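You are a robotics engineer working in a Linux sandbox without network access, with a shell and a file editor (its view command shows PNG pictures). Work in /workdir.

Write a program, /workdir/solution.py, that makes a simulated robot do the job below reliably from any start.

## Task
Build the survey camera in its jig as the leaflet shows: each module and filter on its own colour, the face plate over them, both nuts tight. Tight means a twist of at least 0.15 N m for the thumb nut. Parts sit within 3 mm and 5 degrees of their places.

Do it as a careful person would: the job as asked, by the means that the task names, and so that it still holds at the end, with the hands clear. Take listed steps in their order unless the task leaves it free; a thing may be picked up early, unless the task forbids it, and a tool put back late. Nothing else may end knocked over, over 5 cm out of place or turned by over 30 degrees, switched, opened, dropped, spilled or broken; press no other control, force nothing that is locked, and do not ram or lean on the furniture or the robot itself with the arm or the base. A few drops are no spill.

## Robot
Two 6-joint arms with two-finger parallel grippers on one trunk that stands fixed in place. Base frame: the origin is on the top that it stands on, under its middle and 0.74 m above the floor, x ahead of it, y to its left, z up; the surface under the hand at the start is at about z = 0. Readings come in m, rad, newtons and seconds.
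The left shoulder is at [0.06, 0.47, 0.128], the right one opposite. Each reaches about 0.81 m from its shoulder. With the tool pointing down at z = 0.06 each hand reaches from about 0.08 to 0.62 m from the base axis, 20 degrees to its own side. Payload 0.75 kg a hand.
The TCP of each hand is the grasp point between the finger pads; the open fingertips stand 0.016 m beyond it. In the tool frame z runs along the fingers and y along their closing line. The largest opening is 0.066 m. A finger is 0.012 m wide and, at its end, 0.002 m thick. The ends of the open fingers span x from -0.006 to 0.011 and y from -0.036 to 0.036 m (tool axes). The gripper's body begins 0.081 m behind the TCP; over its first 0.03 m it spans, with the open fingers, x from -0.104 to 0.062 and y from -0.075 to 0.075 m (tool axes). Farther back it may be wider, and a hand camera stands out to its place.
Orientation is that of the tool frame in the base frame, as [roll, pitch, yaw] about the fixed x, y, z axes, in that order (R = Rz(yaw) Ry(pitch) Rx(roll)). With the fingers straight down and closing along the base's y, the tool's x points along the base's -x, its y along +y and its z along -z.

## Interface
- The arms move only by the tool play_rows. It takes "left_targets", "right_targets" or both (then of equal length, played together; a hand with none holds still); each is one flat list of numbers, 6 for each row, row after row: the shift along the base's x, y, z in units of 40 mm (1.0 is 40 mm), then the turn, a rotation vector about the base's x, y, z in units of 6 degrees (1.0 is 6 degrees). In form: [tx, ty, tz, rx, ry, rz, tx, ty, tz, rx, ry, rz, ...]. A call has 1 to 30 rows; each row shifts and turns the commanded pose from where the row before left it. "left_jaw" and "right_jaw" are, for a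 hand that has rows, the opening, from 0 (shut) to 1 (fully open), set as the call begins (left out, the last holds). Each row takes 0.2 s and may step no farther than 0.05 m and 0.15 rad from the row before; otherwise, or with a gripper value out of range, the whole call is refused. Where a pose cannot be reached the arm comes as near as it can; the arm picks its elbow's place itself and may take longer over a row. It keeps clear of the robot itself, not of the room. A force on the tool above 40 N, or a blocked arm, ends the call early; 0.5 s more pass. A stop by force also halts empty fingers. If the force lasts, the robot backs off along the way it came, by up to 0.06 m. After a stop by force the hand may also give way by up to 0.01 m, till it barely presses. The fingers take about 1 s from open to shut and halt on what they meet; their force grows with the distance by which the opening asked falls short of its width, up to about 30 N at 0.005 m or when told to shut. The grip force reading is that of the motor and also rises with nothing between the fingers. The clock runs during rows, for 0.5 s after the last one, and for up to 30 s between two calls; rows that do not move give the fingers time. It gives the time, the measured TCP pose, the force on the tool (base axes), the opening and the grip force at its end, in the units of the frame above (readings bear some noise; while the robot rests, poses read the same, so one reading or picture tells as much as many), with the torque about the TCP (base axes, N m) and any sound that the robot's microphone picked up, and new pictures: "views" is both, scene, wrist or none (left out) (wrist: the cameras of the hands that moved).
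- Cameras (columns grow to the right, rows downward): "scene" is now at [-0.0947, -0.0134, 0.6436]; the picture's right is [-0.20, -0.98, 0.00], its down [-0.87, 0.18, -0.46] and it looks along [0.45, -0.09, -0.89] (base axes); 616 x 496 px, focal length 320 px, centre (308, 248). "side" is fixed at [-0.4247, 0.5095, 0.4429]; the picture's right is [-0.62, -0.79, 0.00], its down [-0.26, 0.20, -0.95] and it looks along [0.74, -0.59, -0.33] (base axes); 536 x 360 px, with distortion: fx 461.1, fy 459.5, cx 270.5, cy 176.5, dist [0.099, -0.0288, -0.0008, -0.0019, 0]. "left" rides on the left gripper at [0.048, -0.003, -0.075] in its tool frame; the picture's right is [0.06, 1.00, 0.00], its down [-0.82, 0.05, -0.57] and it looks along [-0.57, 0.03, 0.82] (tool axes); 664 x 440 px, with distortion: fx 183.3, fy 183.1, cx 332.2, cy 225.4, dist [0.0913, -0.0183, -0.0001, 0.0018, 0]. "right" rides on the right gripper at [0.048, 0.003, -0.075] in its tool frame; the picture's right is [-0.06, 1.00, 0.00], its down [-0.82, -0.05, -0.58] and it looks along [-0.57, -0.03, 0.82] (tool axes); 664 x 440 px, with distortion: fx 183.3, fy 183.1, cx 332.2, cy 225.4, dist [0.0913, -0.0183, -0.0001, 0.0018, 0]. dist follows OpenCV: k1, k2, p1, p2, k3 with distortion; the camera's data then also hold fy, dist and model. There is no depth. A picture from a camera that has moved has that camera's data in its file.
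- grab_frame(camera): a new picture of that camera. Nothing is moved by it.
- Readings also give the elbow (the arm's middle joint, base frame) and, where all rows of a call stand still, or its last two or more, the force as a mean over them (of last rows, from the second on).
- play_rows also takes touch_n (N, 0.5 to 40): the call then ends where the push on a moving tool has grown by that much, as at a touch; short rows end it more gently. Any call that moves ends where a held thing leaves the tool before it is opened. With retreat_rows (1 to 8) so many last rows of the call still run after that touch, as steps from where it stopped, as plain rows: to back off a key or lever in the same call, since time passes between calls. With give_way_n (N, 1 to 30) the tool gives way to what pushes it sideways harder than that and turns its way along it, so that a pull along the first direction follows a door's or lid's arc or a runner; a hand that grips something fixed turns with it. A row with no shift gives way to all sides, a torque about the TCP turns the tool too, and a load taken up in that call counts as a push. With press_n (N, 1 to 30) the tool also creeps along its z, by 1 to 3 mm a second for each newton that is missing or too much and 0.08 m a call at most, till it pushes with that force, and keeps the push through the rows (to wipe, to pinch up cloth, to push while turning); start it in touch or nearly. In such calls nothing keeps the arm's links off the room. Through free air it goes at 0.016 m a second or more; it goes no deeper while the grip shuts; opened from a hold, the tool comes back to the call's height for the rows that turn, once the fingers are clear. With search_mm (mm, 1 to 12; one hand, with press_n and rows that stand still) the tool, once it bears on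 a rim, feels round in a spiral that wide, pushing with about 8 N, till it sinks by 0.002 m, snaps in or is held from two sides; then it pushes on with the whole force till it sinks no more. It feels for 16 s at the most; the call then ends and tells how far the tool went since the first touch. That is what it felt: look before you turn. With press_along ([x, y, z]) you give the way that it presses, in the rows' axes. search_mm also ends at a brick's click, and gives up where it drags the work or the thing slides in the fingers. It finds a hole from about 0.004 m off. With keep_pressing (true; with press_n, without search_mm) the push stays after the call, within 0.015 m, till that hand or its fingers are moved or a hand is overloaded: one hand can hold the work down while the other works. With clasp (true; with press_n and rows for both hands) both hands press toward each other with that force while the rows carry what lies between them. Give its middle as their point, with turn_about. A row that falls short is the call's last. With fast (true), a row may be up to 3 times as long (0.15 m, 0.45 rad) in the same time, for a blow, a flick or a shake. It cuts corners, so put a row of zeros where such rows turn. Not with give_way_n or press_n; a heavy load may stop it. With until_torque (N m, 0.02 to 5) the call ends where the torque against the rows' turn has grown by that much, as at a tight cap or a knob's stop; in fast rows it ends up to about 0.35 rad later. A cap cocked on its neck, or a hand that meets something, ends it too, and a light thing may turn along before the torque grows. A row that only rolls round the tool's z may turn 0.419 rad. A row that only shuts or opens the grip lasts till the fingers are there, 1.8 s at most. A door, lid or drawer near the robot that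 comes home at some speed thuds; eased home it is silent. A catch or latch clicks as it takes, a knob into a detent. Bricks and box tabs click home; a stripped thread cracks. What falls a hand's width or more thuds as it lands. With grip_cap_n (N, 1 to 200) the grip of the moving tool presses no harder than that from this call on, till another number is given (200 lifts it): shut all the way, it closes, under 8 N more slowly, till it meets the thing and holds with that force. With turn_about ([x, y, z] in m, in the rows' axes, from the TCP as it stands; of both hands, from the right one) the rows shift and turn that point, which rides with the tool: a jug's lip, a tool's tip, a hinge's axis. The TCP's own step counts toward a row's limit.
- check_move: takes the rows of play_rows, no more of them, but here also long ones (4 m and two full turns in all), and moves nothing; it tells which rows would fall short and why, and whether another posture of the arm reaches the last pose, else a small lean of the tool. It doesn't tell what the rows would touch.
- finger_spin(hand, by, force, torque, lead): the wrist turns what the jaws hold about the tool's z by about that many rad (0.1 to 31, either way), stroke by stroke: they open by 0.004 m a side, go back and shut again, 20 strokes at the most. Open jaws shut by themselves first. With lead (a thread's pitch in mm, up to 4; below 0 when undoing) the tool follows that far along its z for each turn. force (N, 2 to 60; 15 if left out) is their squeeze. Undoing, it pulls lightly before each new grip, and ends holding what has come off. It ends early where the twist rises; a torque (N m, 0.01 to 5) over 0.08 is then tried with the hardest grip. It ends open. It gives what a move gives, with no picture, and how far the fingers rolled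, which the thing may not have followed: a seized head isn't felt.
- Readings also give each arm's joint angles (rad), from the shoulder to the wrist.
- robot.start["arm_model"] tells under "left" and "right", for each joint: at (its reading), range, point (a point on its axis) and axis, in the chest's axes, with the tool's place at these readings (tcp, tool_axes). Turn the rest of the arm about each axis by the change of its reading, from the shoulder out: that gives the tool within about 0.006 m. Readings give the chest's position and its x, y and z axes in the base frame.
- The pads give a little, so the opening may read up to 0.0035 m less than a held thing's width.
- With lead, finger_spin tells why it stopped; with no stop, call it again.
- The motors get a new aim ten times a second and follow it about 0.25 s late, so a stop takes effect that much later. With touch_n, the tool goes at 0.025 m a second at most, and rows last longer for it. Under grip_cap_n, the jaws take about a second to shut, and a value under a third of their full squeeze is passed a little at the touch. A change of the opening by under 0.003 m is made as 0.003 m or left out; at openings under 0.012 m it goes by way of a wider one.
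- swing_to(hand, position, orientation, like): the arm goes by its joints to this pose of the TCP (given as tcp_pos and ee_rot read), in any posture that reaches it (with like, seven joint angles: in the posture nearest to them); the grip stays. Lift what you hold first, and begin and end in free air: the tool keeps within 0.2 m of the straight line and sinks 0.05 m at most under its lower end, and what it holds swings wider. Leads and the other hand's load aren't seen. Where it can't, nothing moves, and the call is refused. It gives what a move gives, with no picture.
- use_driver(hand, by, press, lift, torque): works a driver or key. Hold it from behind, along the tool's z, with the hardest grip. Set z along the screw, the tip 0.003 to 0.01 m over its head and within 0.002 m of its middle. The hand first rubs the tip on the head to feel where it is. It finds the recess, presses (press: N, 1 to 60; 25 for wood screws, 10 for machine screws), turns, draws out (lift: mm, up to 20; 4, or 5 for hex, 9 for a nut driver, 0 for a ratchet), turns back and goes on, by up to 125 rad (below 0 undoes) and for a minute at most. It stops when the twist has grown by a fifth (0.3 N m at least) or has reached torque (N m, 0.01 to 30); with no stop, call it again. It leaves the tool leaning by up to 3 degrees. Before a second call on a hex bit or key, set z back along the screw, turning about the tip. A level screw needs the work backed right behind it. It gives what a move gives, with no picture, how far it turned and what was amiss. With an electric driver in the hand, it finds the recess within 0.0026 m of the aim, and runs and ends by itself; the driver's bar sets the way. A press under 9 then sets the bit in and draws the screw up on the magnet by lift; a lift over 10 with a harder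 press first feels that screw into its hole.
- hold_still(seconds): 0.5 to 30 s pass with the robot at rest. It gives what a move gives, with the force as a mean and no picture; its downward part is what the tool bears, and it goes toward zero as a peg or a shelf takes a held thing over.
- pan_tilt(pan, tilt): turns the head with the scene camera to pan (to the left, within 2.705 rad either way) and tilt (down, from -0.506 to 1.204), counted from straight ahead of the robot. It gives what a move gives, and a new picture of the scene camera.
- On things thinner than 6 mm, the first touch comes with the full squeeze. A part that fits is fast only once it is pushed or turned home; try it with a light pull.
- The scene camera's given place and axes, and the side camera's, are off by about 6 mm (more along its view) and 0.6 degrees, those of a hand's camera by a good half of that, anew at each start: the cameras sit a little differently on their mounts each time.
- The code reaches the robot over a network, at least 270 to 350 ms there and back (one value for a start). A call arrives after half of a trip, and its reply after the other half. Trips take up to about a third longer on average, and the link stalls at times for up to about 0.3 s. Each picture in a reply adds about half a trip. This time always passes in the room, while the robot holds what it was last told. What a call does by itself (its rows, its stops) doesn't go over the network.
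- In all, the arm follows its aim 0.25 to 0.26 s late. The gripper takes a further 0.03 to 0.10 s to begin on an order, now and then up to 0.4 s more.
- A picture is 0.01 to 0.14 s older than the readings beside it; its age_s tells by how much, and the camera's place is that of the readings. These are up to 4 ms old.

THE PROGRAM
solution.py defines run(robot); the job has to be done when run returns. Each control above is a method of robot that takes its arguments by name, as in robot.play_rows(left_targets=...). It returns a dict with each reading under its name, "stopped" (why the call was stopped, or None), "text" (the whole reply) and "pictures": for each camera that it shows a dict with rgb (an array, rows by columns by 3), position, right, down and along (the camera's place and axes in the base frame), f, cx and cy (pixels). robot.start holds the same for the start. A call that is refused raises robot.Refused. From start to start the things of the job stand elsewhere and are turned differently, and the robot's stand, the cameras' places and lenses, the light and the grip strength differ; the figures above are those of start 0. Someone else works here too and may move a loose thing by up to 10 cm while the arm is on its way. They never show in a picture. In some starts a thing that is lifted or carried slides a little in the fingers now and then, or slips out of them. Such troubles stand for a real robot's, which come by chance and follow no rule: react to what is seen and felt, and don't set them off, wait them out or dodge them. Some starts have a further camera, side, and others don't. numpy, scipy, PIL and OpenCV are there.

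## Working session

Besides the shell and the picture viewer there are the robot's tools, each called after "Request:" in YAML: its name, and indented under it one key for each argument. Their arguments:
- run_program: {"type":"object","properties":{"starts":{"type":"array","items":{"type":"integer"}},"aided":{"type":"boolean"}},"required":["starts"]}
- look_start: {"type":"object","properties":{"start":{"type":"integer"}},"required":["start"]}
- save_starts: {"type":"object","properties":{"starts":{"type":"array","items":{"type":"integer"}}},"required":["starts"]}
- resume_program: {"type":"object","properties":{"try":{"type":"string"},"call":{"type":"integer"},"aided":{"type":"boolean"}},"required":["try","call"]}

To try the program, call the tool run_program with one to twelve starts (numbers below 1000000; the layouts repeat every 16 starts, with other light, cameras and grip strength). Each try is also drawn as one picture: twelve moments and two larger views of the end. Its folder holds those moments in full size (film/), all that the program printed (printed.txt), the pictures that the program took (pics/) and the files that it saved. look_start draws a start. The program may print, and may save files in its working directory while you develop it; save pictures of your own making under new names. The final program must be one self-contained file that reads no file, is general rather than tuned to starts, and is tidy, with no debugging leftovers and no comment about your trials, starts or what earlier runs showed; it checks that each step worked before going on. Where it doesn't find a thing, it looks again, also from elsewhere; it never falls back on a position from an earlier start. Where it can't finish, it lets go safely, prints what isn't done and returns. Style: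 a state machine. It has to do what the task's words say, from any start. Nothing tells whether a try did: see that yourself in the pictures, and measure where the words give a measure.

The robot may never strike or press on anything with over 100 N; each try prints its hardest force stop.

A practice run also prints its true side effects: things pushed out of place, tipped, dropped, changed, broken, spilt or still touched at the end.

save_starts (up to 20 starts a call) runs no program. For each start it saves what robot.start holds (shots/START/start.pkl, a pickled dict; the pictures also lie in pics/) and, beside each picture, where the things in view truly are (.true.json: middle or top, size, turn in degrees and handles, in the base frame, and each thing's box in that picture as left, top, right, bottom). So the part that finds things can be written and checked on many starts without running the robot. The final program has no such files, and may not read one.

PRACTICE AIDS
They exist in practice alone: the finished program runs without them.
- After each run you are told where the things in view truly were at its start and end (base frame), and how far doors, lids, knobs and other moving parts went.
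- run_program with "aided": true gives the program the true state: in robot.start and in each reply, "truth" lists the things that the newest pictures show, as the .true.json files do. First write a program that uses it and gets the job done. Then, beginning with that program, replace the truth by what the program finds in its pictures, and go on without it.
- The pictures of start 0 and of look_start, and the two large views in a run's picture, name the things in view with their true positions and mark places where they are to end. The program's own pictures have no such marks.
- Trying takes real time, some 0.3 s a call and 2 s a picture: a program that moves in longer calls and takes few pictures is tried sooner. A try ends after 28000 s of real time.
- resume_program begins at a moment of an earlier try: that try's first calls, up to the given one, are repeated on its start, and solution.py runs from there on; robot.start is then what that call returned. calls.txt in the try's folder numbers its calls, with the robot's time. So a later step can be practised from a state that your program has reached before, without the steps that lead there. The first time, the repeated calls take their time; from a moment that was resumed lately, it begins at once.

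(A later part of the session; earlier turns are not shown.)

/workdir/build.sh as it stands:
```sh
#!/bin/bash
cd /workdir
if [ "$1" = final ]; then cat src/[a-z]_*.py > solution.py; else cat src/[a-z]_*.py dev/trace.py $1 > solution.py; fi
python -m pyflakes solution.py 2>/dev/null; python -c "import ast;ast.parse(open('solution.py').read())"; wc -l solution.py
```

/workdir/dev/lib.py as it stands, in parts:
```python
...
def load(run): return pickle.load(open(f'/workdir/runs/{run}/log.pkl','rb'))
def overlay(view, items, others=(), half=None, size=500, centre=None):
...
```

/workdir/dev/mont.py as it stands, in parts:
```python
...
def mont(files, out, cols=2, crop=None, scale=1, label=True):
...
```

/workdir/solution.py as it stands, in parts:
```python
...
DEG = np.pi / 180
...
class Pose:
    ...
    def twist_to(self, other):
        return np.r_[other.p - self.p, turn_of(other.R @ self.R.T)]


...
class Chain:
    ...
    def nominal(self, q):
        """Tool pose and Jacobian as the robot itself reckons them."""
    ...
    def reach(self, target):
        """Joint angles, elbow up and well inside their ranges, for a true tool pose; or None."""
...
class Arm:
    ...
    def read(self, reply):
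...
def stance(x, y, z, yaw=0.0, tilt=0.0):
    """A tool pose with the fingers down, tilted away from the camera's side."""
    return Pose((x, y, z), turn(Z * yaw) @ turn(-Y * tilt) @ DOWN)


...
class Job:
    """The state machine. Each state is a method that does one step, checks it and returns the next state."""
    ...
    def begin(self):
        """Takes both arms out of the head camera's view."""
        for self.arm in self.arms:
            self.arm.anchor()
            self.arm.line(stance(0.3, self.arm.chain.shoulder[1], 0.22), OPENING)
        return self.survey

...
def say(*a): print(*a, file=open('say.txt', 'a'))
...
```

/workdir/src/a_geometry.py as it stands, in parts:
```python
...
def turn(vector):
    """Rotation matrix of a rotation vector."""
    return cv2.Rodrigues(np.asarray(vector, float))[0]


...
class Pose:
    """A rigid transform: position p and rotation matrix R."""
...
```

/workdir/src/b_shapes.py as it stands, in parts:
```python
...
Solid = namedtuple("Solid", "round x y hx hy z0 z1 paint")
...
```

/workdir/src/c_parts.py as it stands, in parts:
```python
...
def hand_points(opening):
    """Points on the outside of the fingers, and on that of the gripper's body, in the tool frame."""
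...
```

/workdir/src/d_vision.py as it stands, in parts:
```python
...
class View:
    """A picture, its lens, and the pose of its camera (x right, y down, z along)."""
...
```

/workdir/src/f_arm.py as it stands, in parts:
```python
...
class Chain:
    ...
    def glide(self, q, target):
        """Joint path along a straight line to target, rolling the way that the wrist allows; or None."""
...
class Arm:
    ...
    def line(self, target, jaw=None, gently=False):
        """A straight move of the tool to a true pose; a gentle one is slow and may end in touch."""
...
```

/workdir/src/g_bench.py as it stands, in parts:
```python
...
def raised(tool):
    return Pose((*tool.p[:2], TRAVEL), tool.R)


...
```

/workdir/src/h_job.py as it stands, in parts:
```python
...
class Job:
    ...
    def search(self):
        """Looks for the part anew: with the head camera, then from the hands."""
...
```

```bash
cd /workdir && for r in 48 49 50 52; do echo == $r; grep -h "fit inspect [fp]" runs/021_start$r/say.txt | cut -c1-150; done; grep -A14 "^PUT_DOWN" runs/021_start50/say.txt | head -70 | cut -c1-170
```

```text
== 48
     fit inspect filter:gre 1.00 44 d [  1.5   1.   -0.3  16.  -29.7  -0.2] at [ 317.3 -113.9   42.1] lean 1.8
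== 49
     fit inspect filter:red 0.71 29 d [  2.6   5.    5.8 248.7 -79.2   9.3] at [264.2 153.6  48.4] lean 14.9
== 50
     fit inspect filter:pur 0.98 41 d [  0.4  -0.4  -1.9 -42.4   5.    0.1] at [ 260.6 -109.5   40.6] lean 2.5
     fit inspect filter:gre 0.98 44 d [  0.7   1.4   0.1  29.  -16.8  -0. ] at [ 311.5 -107.    42.5] lean 1.8
     fit inspect filter:blu 1.00 55 d [ 0.1  0.3  0.4  1.  -9.4  0. ] at [311.1 -57.7  42.6] lean 0.5
     fit inspect filter:red 0.98 43 d [ -0.2  -0.7   1.3 -14.5  29.9  -0. ] at [261.  -61.   43.8] lean 1.9
     fit inspect plate:bla 0.84 188 d [ 0.5  0.9 -0.7  0.6 -2.   0.2] at [286.1 -83.8  44.8] lean 0.1
== 52
     fit inspect filter:red 0.95 41 d [ -0.2  -0.5   1.3 -24.3 -16.4   0.1] at [256.4  56.5  43.8] lean 1.6
     fit inspect filter:blu 0.98 48 d [-0.6 -1.   0.4  4.2  3.8  0. ] at [306.7  56.2  43. ] lean 0.3
     fit inspect filter:pur 0.66 29 d [  0.   -0.3   6.9  -3.3 175.8  -0.9] at [257.4   7.2  49.4] lean 10.0
PUT_DOWN gold thumb nut left c255 t=576.9 cpu=43 
   look#81 c258 t=586.8 w=22.2 tool [164.2  -0.2  38.5] truth [([167, 3, 29], 71.0, 1), ([391, 194, 11], 36.0, 0)]
     slide nut:gol 0.92 [ 1.5 -2.6 -4.   0. ]
     fit sight_held nut:gol 1.00 41 d [-1.8  2.9  4.3  5.9  5.  -0. ] at [164.3  -0.5  18.5] lean 0.6
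   grip t=592.7 w=41.4 g=0.0 tz=-0.01 q5=0.369 lag5=-7  
APPROACH gold thumb nut left c262 t=595.4 cpu=46 
   look#82 c265 t=607.0 w=41.1 tool [166.1  -0.1 102.7] truth [([167, 4, 11], 71.0, 0), ([391, 194, 11], 36.0, 0)]
     slide nut:gol 0.93 [0. 0. 0. 0.]
     fit sight_loose nut:gol 0.84 47 d [-0.9  1.  -3.1  9.2 -1.1  2.9] at [164.1   1.   -3.1] lean 0.5
GRASP gold thumb nut right c265 t=607.0 cpu=46 
   look#83 c268 t=612.8 w=41.1 tool [165.2   2.6  57.6] truth [([167, 4, 11], 71.0, 0), ([391, 194, 11], 36.0, 0)]
     slide nut:gol 0.95 [0. 0. 0. 0.]
     fit sight_loose nut:gol 0.74 43 d [ 0.   2.6 -4.7 10.2 -2.6 -4.7] at [164.1   3.6  -7.8] lean 0.6
   grip t=622.7 w=21.0 g=33.5 tz=0.01 q5=-0.193 lag5=4  
CARRY gold thumb nut right c274 t=625.4 cpu=46 
--
PUT_DOWN gold thumb nut right c275 t=626.4 cpu=47 
   look#85 c278 t=632.4 w=20.7 tool [164.1  17.8  43.3] truth [([167, 16, 39], 72.0, 0), ([391, 194, 11], 36.0, 0)]
     slide nut:gol 0.91 [-0.  3. -3.  0.]
     fit sight_held nut:gol 0.67 26 d [  0.4   2.3   3.1 204.9 -31.7  -5.8] at [164.5  20.4  19.8] lean 11.7
   grip t=639.2 w=40.8 g=0.1 tz=-0.03 q5=-0.191 lag5=-3  
APPROACH gold thumb nut right c282 t=641.9 cpu=47 
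   look#86 c284 t=645.1 w=40.8 tool [164.6  15.2 110.9] truth [([167, 12, 11], 73.0, 0), ([391, 194, 11], 36.0, 0)]
     slide nut:gol 0.97 [-2. -8.  0.  0.]
     fit sight_loose nut:gol 0.87 47 d [ 1.   2.7 -7.1 20.8 -9.3  5.1] at [164.    9.7  -7.1] lean 1.3
GRASP gold thumb nut right c284 t=645.1 cpu=47 
   look#87 c287 t=650.8 w=40.8 tool [164.1  10.8  53.9] truth [([167, 12, 11], 73.0, 0), ([391, 194, 11], 36.0, 0)]
     slide nut:gol 0.97 [0. 0. 0. 0.]
     fit sight_loose nut:gol 0.74 43 d [-0.1  1.7 -1.2  6.9 -5.6 -0.3] at [163.9  11.4  -8.3] lean 0.5
   grip t=660.4 w=20.7 g=33.0 tz=0.01 q5=-0.199 lag5=2  
CARRY gold thumb nut right c293 t=663.3 cpu=48 
--
PUT_DOWN gold thumb nut right c294 t=664.3 cpu=48 
   look#89 c297 t=670.4 w=20.7 tool [166.5  24.3  35.6] truth [([170, 21, 31], 74.0, 1), ([391, 194, 11], 36.0, 0)]
     slide nut:gol 0.91 [  0.2   6.  -11.    0. ]
     fit sight_held nut:gol 0.67 24 d [  0.    2.8   3.6 223.3 -19.3  -0.1] at [166.9  25.6  12.6] lean 12.6
   grip t=677.2 w=40.8 g=0.1 tz=0.05 q5=-0.165 lag5=-2  
APPROACH gold thumb nut right c301 t=679.8 cpu=49 
   look#90 c303 t=683.3 w=40.8 tool [164.6  15.7 110.8] truth [([168, 33, 12], 38.0, 90), ([391, 194, 11], 36.0, 0)]
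     slide nut:gol 0.57 [-2. 14.  0.  0.]
     fit sight_loose nut:gol 0.44 25 d [-1.6 -0.4 -0.1 -4.3 -0.2 -0.1] at [161.4  28.6  -0.1] lean 0.2
SEARCH gold thumb nut right c303 t=683.3 cpu=49 
APPROACH gold thumb nut right c305 t=689.0 cpu=49 
   look#91 c307 t=697.2 w=40.8 tool [164.5  27.7 104.9] truth [([168, 33, 12], 38.0, 90), ([391, 194, 11], 36.0, 0)]
     slide nut:gol 0.52 [-2.  2.  0.  0.]
     fit sight_loose nut:gol 0.34 19 d [ 4.1  0.1 -8.6 -4.1 -3.5 -0.7] at [165.7  29.6  -8.6] lean 0.3
SEARCH gold thumb nut right c307 t=697.2 cpu=49 
```

```bash
cd /workdir && sed -n 233,275p runs/021_start48/say.txt | cut -c1-170; ls runs/021_start48/pics | head -5; grep -c . runs/021_start48/calls.txt; grep -h "^CARRY\|look.*w=\(2[0-9]\|1[0-9]\)" runs/021_start52/say.txt | head -5
```

```text
     fit sight_work housing:whi 0.94 364 d [ 0.2 -0.2 -0.1 -0.5 -0.9 -0.2] at [291.7 -89.6  -0.1] lean 0.1
     fit inspect filter:gre 1.00 44 d [  1.5   1.   -0.3  16.  -29.7  -0.2] at [ 317.3 -113.9   42.1] lean 1.8
CHOOSE green lens filter right c158 t=371.6 cpu=24 
APPROACH blue lens filter right c158 t=371.6 cpu=24 
   look#49 c160 t=377.4 w=42.5 tool [ 164.  -375.2  111.9] truth [([164, -367, 9], 87.0, 0)]
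     slide filter:blu 0.49 [4. 0. 0. 0.]
     fit sight_loose filter:blu 0.73 67 d [ -1.3  -0.1   4.3 -11.4  17.8  -2.9] at [ 162.9 -376.3    4.3] lean 1.2
GRASP blue lens filter right c160 t=377.4 cpu=24 
   look#50 c163 t=383.0 w=42.5 tool [ 167.3 -373.3   71.1] truth [([164, -367, 9], 87.0, 0)]
     slide filter:blu 0.62 [0. 0. 0. 0.]
     fit sight_loose filter:blu 0.89 83 d [ 0.4  0.3 -1.6  3.2  1.7 -0.2] at [ 163.3 -376.     2.8] lean 0.2
   grip t=390.0 w=0.0 g=25.6 tz=-0.05 q5=0.264 lag5=-4  
   grip t=392.7 w=42.5 g=0.0 tz=-0.01 q5=0.265 lag5=-5  
APPROACH blue lens filter right c169 t=392.7 cpu=25 
   look#51 c172 t=398.2 w=42.5 tool [ 170.5 -370.7  110.9] truth [([164, -367, 9], 87.0, 0)]
     slide filter:blu 0.46 [0. 0. 0. 0.]
     fit sight_loose filter:blu 0.77 70 d [ -0.2  -0.2   1.8 -12.4   9.7  -0.6] at [ 163.2 -376.2    4.6] lean 0.9
GRASP blue lens filter right c172 t=398.2 cpu=25 
   look#52 c175 t=403.9 w=42.5 tool [ 158.3 -381.6   65. ] truth [([164, -367, 9], 87.0, 0)]
     slide filter:blu 0.61 [0. 0. 0. 0.]
     fit sight_loose filter:blu 0.91 86 d [ 0.6  0.2 -2.5  0.1  9.4  0. ] at [ 163.8 -376.     2. ] lean 0.5
   grip t=410.4 w=0.0 g=20.8 tz=0.01 q5=0.254 lag5=8  
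   grip t=412.7 w=42.5 g=0.0 tz=0.0 q5=0.254 lag5=8  
APPROACH blue lens filter right c181 t=412.7 cpu=25 
   look#53 c184 t=418.2 w=42.5 tool [ 175.2 -366.4  117.2] truth [([164, -367, 9], 87.0, 0)]
     slide filter:blu 0.50 [0. 0. 0. 0.]
     fit sight_loose filter:blu 0.81 73 d [-0.6 -0.3  2.4 -5.8  8.9  4.5] at [ 163.2 -376.2    4.4] lean 0.6
GRASP blue lens filter right c184 t=418.2 cpu=26 
   look#54 c187 t=422.8 w=42.5 tool [ 154.2 -386.2   87.3] truth [([164, -367, 9], 87.0, 0)]
     slide filter:blu 0.54 [0. 0. 0. 0.]
     fit sight_loose filter:blu 0.83 78 d [-0.3 -0.  -0.7 -5.1  3.4 -0.1] at [ 162.8 -376.3    3.7] lean 0.4
   grip t=429.5 w=0.0 g=23.3 tz=-0.01 q5=0.264 lag5=-12  
   grip t=432.2 w=41.2 g=0.0 tz=0.03 q5=0.264 lag5=-11  
APPROACH blue lens filter right c193 t=432.2 cpu=26 
   look#55 c196 t=437.5 w=41.8 tool [ 176.8 -365.3  106.6] truth [([164, -367, 9], 87.0, 0)]
     slide filter:blu 0.57 [0. 0. 0. 0.]
     fit sight_loose filter:blu 0.98 89 d [ 0.7  0.3 -1.  -1.1  3.4  0.1] at [ 163.5 -376.     2.8] lean 0.2
GRASP blue lens filter right c196 t=437.5 cpu=26 
   look#56 c199 t=442.1 w=41.8 tool [ 154.9 -388.6   95.5] truth [([164, -367, 9], 87.0, 0)]
     slide filter:blu 0.50 [0. 0. 0. 0.]
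     fit sight_loose filter:blu 0.70 65 d [ -0.7  -0.5   1.8 -11.4  10.8  -1.1] at [ 162.8 -376.5    4.5] lean 0.9
   grip t=449.0 w=0.0 g=24.5 tz=-0.01 q5=0.257 lag5=-14  
   grip t=451.7 w=41.8 g=0.1 tz=0.0 q5=0.257 lag5=-14  
000_left.json
000_left.png
000_right.json
000_right.png
000_scene.json
239
CARRY purple camera module left c36 t=99.4 cpu=8 
   look#12 c37 t=100.6 w=29.0 tool [229.5 436.6 109.1] truth [([233, 421, 101], -101.0, 1)]
   look#13 c40 t=111.0 w=29.0 tool [257.    5.   62.7] truth [([263, -4, 56], 90.0, 0)]
   look#14 c43 t=116.6 w=29.0 tool [257.    3.2  59.2] truth [([263, -6, 52], 90.0, 0)]
   look#15 c45 t=121.1 w=29.0 tool [257.1   4.7  45.7] truth [([263, -4, 39], 90.0, 0)]
```

```bash
cd /workdir && cat > dev/x1.py <<'EOF'
def run(robot):
    j = Job(robot); j.begin(); a = j.arms[1]; out = []
    def chk(T):
        tw = a.chain.nominal(a.aim)[0].twist_to(T)/np.array([.04]*3+[6*DEG]*3)
        return robot.check_move(right_targets=tw.tolist())
    r = chk(stance(.164, -.367, .02, 30*DEG)); say({k: v for k, v in r.items() if k != 'pictures'})
    r = chk(stance(.3, -.367, .02, 30*DEG)); say({k: v for k, v in r.items() if k != 'pictures'})
    for z in (.02, .108):
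      for yaw in (0, 45, 90, 150):
        for d in (.12, .14, .16, .18, .2, .23):
            T = stance(.06+d*.707, -.47+d*.707, z, (45-yaw)*DEG); q = a.chain.reach(T)
            say(z, yaw, d, q, chk(T)['text'].replace('\n', ' | ')[:200])
    for yaw in (0, 90, 180):
        for d in (.08, .1, .12, .14, .16, .18):
            T = stance(d*.8, -d*.6, .02, (-37+yaw)*DEG); q = a.chain.reach(T)
            say('mast', yaw, d, q is not None, chk(T)['text'].replace('\n', ' | ')[:200])
EOF
./build.sh dev/x1.py; python - <<'EOF'
s=open('/workdir/solution.py').read()
s=s.replace("    j = Job(robot); j.begin()","    j = JOB[0] = Job(robot); j.begin()")
open('/workdir/solution.py','w').write(s)
EOF
```

```text
1674 solution.py
```

Request:
run_program:
  starts: [48]
  aided: true

```text
start 48: the program ran to its end; ended at 36 s after 72 calls; force stops 0; side effects: none; picture: runs/022_start48/film.png
truly, at the start (base frame, m): blue camera module middle [0.323, 0.182, 0.02], turned -180.0 degrees; blue lens filter middle [0.164, -0.367, 0.009], turned 87.0 degrees; green camera module middle [0.38, 0.078, 0.02], turned 115.0 degrees; green lens filter middle [0.39, -0.016, 0.009], turned 14.0 degrees; red camera module middle [0.4, 0.196, 0.02], turned -83.0 degrees; red lens filter middle [0.222, -0.235, 0.009], turned -7.0 degrees; purple camera module middle [0.301, 0.337, 0.02], turned 11.0 degrees; purple lens filter middle [0.394, -0.323, 0.009], turned 44.0 degrees; face plate middle [0.329, -0.47, 0.013], turned 75.0 degrees; thumb nut middle [0.134, 0.025, 0.011], turned -76.0 degrees; thumb nut middle [0.236, 0.261, 0.011], turned -54.0 degrees; camera housing middle [0.288, -0.08, 0.032], turned -90.0 degrees; leaflet middle [0.567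, -0.019, 0.133], turned -88.0 degrees; torch middle [0.663, 0.44, 0.022], turned -94.0 degrees
truly, at the end (base frame, m): blue camera module middle [0.323, 0.182, 0.02], turned -180.0 degrees; blue lens filter middle [0.164, -0.367, 0.009], turned 87.0 degrees; green camera module middle [0.38, 0.078, 0.02], turned 115.0 degrees; green lens filter middle [0.39, -0.016, 0.009], turned 14.0 degrees; red camera module middle [0.4, 0.196, 0.02], turned -83.0 degrees; red lens filter middle [0.222, -0.235, 0.009], turned -7.0 degrees; purple camera module middle [0.301, 0.337, 0.02], turned 11.0 degrees; purple lens filter middle [0.394, -0.323, 0.009], turned 44.0 degrees; face plate middle [0.329, -0.47, 0.013], turned 75.0 degrees; thumb nut middle [0.134, 0.025, 0.011], turned -76.0 degrees; thumb nut middle [0.236, 0.261, 0.011], turned -54.0 degrees; torch middle [0.663, 0.44, 0.022], turned -94.0 degrees; camera housing middle [0.288, -0.08, 0.032], turned -90.0 degrees; tablet computer middle [0.663, -0.6, 0.004], turned -86.0 degrees
```

```bash
cd /workdir && cut -c1-420 runs/022_start48/say.txt | head -4; tail -n +5 runs/022_start48/say.txt | sed 's/\[.*\] \(.*\)$/[q] \1/' | cut -c1-150
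```

```text
BEGIN None left c0 t=0.0 cpu=0 
{'stopped': None, 'text': "right hand would fall short: row 1 (row 1: the arm would meet the robot's body; short by 0.015 m and 0.035 rad; no clear posture reaches the last pose from here; it does with the tool turned by [-0.244, 0.07, 0.0] rad about the base axes)", 'right hand would fall short': "row 1 (row 1: the arm would meet the robot's body; short by 0.015 m and 0.035 rad; no clear posture reaches the last pos
{'stopped': None, 'text': 'every row is in reach', 'every row is in reach': '', 'truth': [{'name': 'blue camera module', 'centre': [0.323, 0.182, 0.02], 'size': [0.03, 0.03, 0.039], 'yaw': -180.0, 'tilt': 0, 'foot_top_z': [0.0, 0.039]}, {'name': 'blue lens filter', 'centre': [0.164, -0.367, 0.009], 'size': [0.029, 0.029, 0.018], 'yaw': 87.0, 'tilt': 0, 'foot_top_z': [0.0, 0.019]}, {'name': 'green camera module', 'cen
0.02 0 0.12 None right hand would fall short: row 1 (row 1: the arm would meet the robot's body; short by 0.046 m and 0.14 rad; no clear posture reaches the last pose from here; it does with the tool turned by [-0.367
0.02 0 0.14 [q] every row is in reach
0.02 0 0.16 [q] every row is in reach
0.02 0 0.18 [q] every row is in reach
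0.02 0 0.2 [q] every row is in reach
0.02 0 0.23 [q] every row is in reach
0.02 45 0.12 None right hand would fall short: row 1 (row 1: the arm would meet the robot's body; short by 0.068 m and 0.0 rad; no clear posture reach
0.02 45 0.14 [q] right hand would fall short: row 1 (row 1: the arm would meet the robot's body; short by 0.052 m and 0.0 rad; no clear posture reache
0.02 45 0.16 [q] right hand would fall short: row 1 (row 1: the arm would meet the robot's body; short by 0.034 m and 0.0 rad; no clear posture reache
0.02 45 0.18 [q] every row is in reach
0.02 45 0.2 [q] every row is in reach
0.02 45 0.23 [q] every row is in reach
0.02 90 0.12 None right hand would fall short: row 1 (row 1: the arm would meet the robot's body; short by 0.092 m and 0.279 rad; no clear posture rea
0.02 90 0.14 [q] right hand would fall short: row 1 (row 1: the arm would meet the robot's body; short by 0.08 m and 0.244 rad; no clear posture reach
0.02 90 0.16 [q] right hand would fall short: row 1 (row 1: the arm would meet the robot's body; short by 0.063 m and 0.192 rad; no clear posture reac
0.02 90 0.18 [q] every row is in reach
0.02 90 0.2 [q] every row is in reach
0.02 90 0.23 [q] every row is in reach
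0.02 150 0.12 None right hand would fall short: row 1 (row 1: the arm would meet the robot's body; short by 0.101 m and 0.681 rad; no clear posture re
0.02 150 0.14 [q] right hand would fall short: row 1 (row 1: the arm would meet the robot's body; short by 0.083 m and 0.576 rad; no clear posture rea
0.02 150 0.16 [q] right hand would fall short: row 1 (row 1: the arm would meet the robot's body; short by 0.064 m and 0.436 rad; another posture of t
0.02 150 0.18 [q] every row is in reach
0.02 150 0.2 [q] every row is in reach
0.02 150 0.23 [q] every row is in reach
0.108 0 0.12 [q] every row is in reach
0.108 0 0.14 [q] every row is in reach
0.108 0 0.16 [q] every row is in reach
0.108 0 0.18 [q] every row is in reach
0.108 0 0.2 [q] every row is in reach
0.108 0 0.23 [q] every row is in reach
0.108 45 0.12 [q] every row is in reach
0.108 45 0.14 [q] every row is in reach
0.108 45 0.16 [q] every row is in reach
0.108 45 0.18 [q] every row is in reach
0.108 45 0.2 [q] every row is in reach
0.108 45 0.23 [q] every row is in reach
0.108 90 0.12 [q] every row is in reach
0.108 90 0.14 [q] every row is in reach
0.108 90 0.16 [q] every row is in reach
0.108 90 0.18 [q] every row is in reach
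0.108 90 0.2 [q] every row is in reach
0.108 90 0.23 [q] every row is in reach
0.108 150 0.12 [q] every row is in reach
0.108 150 0.14 [q] every row is in reach
0.108 150 0.16 [q] every row is in reach
0.108 150 0.18 [q] every row is in reach
0.108 150 0.2 [q] every row is in reach
0.108 150 0.23 [q] every row is in reach
mast 0 0.08 True right hand would fall short: row 1 (row 1: the arm would meet the robot's body; short by 0.01 m and 0.017 rad; no clear posture reach
mast 0 0.1 True every row is in reach
mast 0 0.12 True every row is in reach
mast 0 0.14 True every row is in reach
mast 0 0.16 True every row is in reach
mast 0 0.18 True every row is in reach
mast 90 0.08 True right hand would fall short: row 1 (row 1: the arm would meet the robot's body; short by 0.026 m and 0.052 rad; no clear posture rea
mast 90 0.1 True right hand would fall short: row 1 (row 1: the arm would meet the robot's body; short by 0.007 m and 0.017 rad; no clear posture reac
mast 90 0.12 True every row is in reach
mast 90 0.14 True every row is in reach
mast 90 0.16 True every row is in reach
mast 90 0.18 True every row is in reach
mast 180 0.08 True right hand would fall short: row 1 (row 1: the arm would meet the robot's body; short by 0.047 m and 0.227 rad; no clear posture re
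mast 180 0.1 True right hand would fall short: row 1 (row 1: the arm would meet the robot's body; short by 0.028 m and 0.14 rad; no clear posture reac
mast 180 0.12 True right hand would fall short: row 1 (row 1: the arm would meet the robot's body; short by 0.006 m and 0.035 rad; no clear posture re
mast 180 0.14 True every row is in reach
mast 180 0.16 True every row is in reach
mast 180 0.18 True every row is in reach
```

```bash
cd /workdir && cat > dev/x1.py <<'EOF'
def run(robot):
    j = JOB[0] = Job(robot); j.begin(); out = []; rng = np.random.default_rng(1)
    for a in j.arms:
        s = np.sign(a.chain.shoulder[1]); a.line(stance(.25, s*.25, .15)); n = 0
        while n < 330:
            if n % 3: d, h = rng.uniform(.1, .2), rng.uniform(-.3, 2.)*-s; p = a.chain.shoulder+d*turn(Z*h)@X
            else: d, h = rng.uniform(.07, .16), rng.uniform(-.5, 1.6)*s; p = d*turn(Z*h)@X
            T = stance(p[0], p[1], rng.choice([.02, .02, .1]), rng.uniform(-np.pi, np.pi), rng.choice([0, 0, 12, 24, -12, -24])*DEG); q = a.chain.reach(T)
            if q is None: continue
            n += 1; P = a.chain.nominal(a.aim)[0]; rows = []
            path = a.chain.glide(a.aim, raised(T))
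            if path is None: continue
            for Q in [a.chain.nominal(x)[0] for x in path[::3]]+[raised(T), T]: rows += (P.twist_to(Q)/np.array([.04]*3+[6*DEG]*3)).tolist(); P = Q
            t = robot.check_move(**{a.side+'_targets': rows})['text']
            out.append((a.side, T.p, T.R, q, len(rows)//6, t))
    pickle.dump(out, open('chk.pkl', 'wb'))
EOF
./build.sh dev/x1.py
```

```text
1674 solution.py
```

Request:
run_program:
  starts: [48]
  aided: true

```text
start 48: the program ran to its end; ended at 266 s after 665 calls; force stops 0; side effects: none; picture: runs/023_start48/film.png
truly, at the start (base frame, m): blue camera module middle [0.323, 0.182, 0.02], turned -180.0 degrees; blue lens filter middle [0.164, -0.367, 0.009], turned 87.0 degrees; green camera module middle [0.38, 0.078, 0.02], turned 115.0 degrees; green lens filter middle [0.39, -0.016, 0.009], turned 14.0 degrees; red camera module middle [0.4, 0.196, 0.02], turned -83.0 degrees; red lens filter middle [0.222, -0.235, 0.009], turned -7.0 degrees; purple camera module middle [0.301, 0.337, 0.02], turned 11.0 degrees; purple lens filter middle [0.394, -0.323, 0.009], turned 44.0 degrees; face plate middle [0.329, -0.47, 0.013], turned 75.0 degrees; thumb nut middle [0.134, 0.025, 0.011], turned -76.0 degrees; thumb nut middle [0.236, 0.261, 0.011], turned -54.0 degrees; camera housing middle [0.288, -0.08, 0.032], turned -90.0 degrees; leaflet middle [0.567, -0.019, 0.133], turned -88.0 degrees; torch middle [0.663, 0.44, 0.022], turned -94.0 degrees
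truly, at the end (base frame, m): blue camera module middle [0.323, 0.182, 0.02], turned -180.0 degrees; blue lens filter middle [0.164, -0.367, 0.009], turned 87.0 degrees; green camera module middle [0.38, 0.078, 0.02], turned 115.0 degrees; green lens filter middle [0.39, -0.016, 0.009], turned 14.0 degrees; red camera module middle [0.4, 0.196, 0.02], turned -83.0 degrees; red lens filter middle [0.222, -0.235, 0.009], turned -7.0 degrees; purple camera module middle [0.301, 0.337, 0.02], turned 11.0 degrees; purple lens filter middle [0.394, -0.323, 0.009], turned 44.0 degrees; face plate middle [0.329, -0.47, 0.013], turned 75.0 degrees; thumb nut middle [0.134, 0.025, 0.011], turned -76.0 degrees; thumb nut middle [0.236, 0.261, 0.011], turned -54.0 degrees; camera housing middle [0.288, -0.08, 0.032], turned -90.0 degrees; leaflet middle [0.567, -0.019, 0.133], turned -88.0 degrees
```

```bash
cd /workdir/dev && cat > t.py <<'EOF'
from lib import *
import re
O=pickle.load(open('/workdir/runs/023_start48/chk.pkl','rb'))
pts=np.vstack(hand_points(.045)); R={'base':[], 'mast':[]}
for side,p,Rm,q,n,t in O:
    s=1 if side=='left' else -1; T=Pose(p,Rm); w=T@pts
    bad=bool(re.search(rf'row {n}\b',t)); near='mast' if np.hypot(*p[:2])<.17 else 'base'
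    c=np.array([0,0]) if near=='mast' else np.array([.06,.47*s]); r=np.linalg.norm(w[:,:2]-c,axis=1)
    R[near].append((bad,r[w[:,2]<(.17 if near=='base' else 1)].min(initial=1),np.linalg.norm(p[:2]-c),p[2],np.arcsin(Rm[2,0])/DEG,q[5],q[2]))
for k,v in R.items():
    v=np.array(v); print(k,len(v),v[:,0].sum()); b=v[v[:,0]>0]; print(b[np.argsort(-b[:,1])][:10].round(3)); print('free radius pct',np.percentile(v[v[:,0]==0,1],[5,25,50]))
EOF
python t.py
```

```text
base 440 161.0
[[  1.      0.105   0.182   0.02   24.      0.904   2.658]
 [  1.      0.103   0.138   0.1    24.      0.468   2.474]
 [  1.      0.101   0.123   0.1    12.     -0.159   2.543]
 [  1.      0.1     0.119   0.1    24.     -0.151   2.484]
 [  1.      0.098   0.186   0.02  -12.      1.639   2.68 ]
 [  1.      0.092   0.168   0.02  -24.      2.282   2.69 ]
 [  1.      0.091   0.166   0.02    0.      1.648   2.701]
 [  1.      0.09    0.17    0.02    0.     -1.324   2.689]
 [  1.      0.09    0.167   0.02  -24.     -2.252   2.707]
 [  1.      0.089   0.168   0.02  -12.      2.187   2.659]]
free radius pct [0.0352 0.0752 0.0994]
mast 219 39.0
[[  1.      0.03    0.106   0.02  -12.      2.889   1.239]
 [  1.      0.03    0.105   0.02   24.      0.115   1.222]
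 [  1.      0.029   0.106   0.02   12.     -2.466   1.887]
 [  1.      0.028   0.103   0.02    0.      1.27    1.94 ]
 [  1.      0.025   0.101   0.02  -24.     -2.585   1.635]
 [  1.      0.025   0.1     0.02    0.      1.329   1.938]
 [  1.      0.022   0.097   0.02  -12.     -2.007   1.909]
 [  1.      0.021   0.105   0.02   24.     -1.17    1.956]
 [  1.      0.019   0.114   0.02   24.     -0.292   1.298]
 [  1.      0.019   0.094   0.02  -12.      1.362   1.958]]
free radius pct [0.0047 0.0113 0.0327]
```

```bash
cd /workdir/dev && cat >> lib.py <<'EOF'
def P_(x): return None if x is None else Pose(*x)
def sh_(s): return [Solid(*x) for x in s]
class Run:
    def __init__(s,name):
        s.dir=glob.glob(f'/workdir/runs/{name}*')[0]; s.L=pickle.load(open(s.dir+'/log.pkl','rb'))
        s.looks=[e for e in s.L if e['tag']=='look']; s.fits=[e for e in s.L if e['tag']=='fit']
        s.files=sorted((f for f in glob.glob(s.dir+'/pics/*.png') if ('left' in f or 'right' in f) and not os.path.basename(f).startswith('000_')),key=lambda f:int(os.path.basename(f).split('_')[0]))
    def view(s,n):
        e=s.looks[n]; f=s.files[n]; assert e['side'] in f,(f,e['side'])
        return View(dict(e['picture'],rgb=cv2.imread(f)[:,:,::-1]),P_(e['cam']))
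    def args(s,f): return s.view(f['pic']),sh_(f['shape']),P_(f['pose']),f['spread'],[(sh_(a),P_(b)) for a,b in f['others']],P_(f['prior'])
    def show(s,f,**k):
        v,shape,pose,spread,others,prior=s.args(f); return overlay(v,[(shape,P_(f['found']))],others,**k)
EOF
cat > t.py <<'EOF'
from lib import *
ims=[]
for n in ('021_start49','021_start52'):
    R=Run(n); print(len(R.looks),len(R.files)); f=[f for f in R.fits if f['who']=='inspect'][-1]; ims.append(R.show(f,half=40,size=420))
R=Run('021_start50')
for n in (82,83,84,85): ims.append(R.show([f for f in R.fits if f['pic']==n][0],half=40,size=420))
mont(ims,'/workdir/view/a.png',3)
EOF
python t.py
```

```text
57 57
70 70
```

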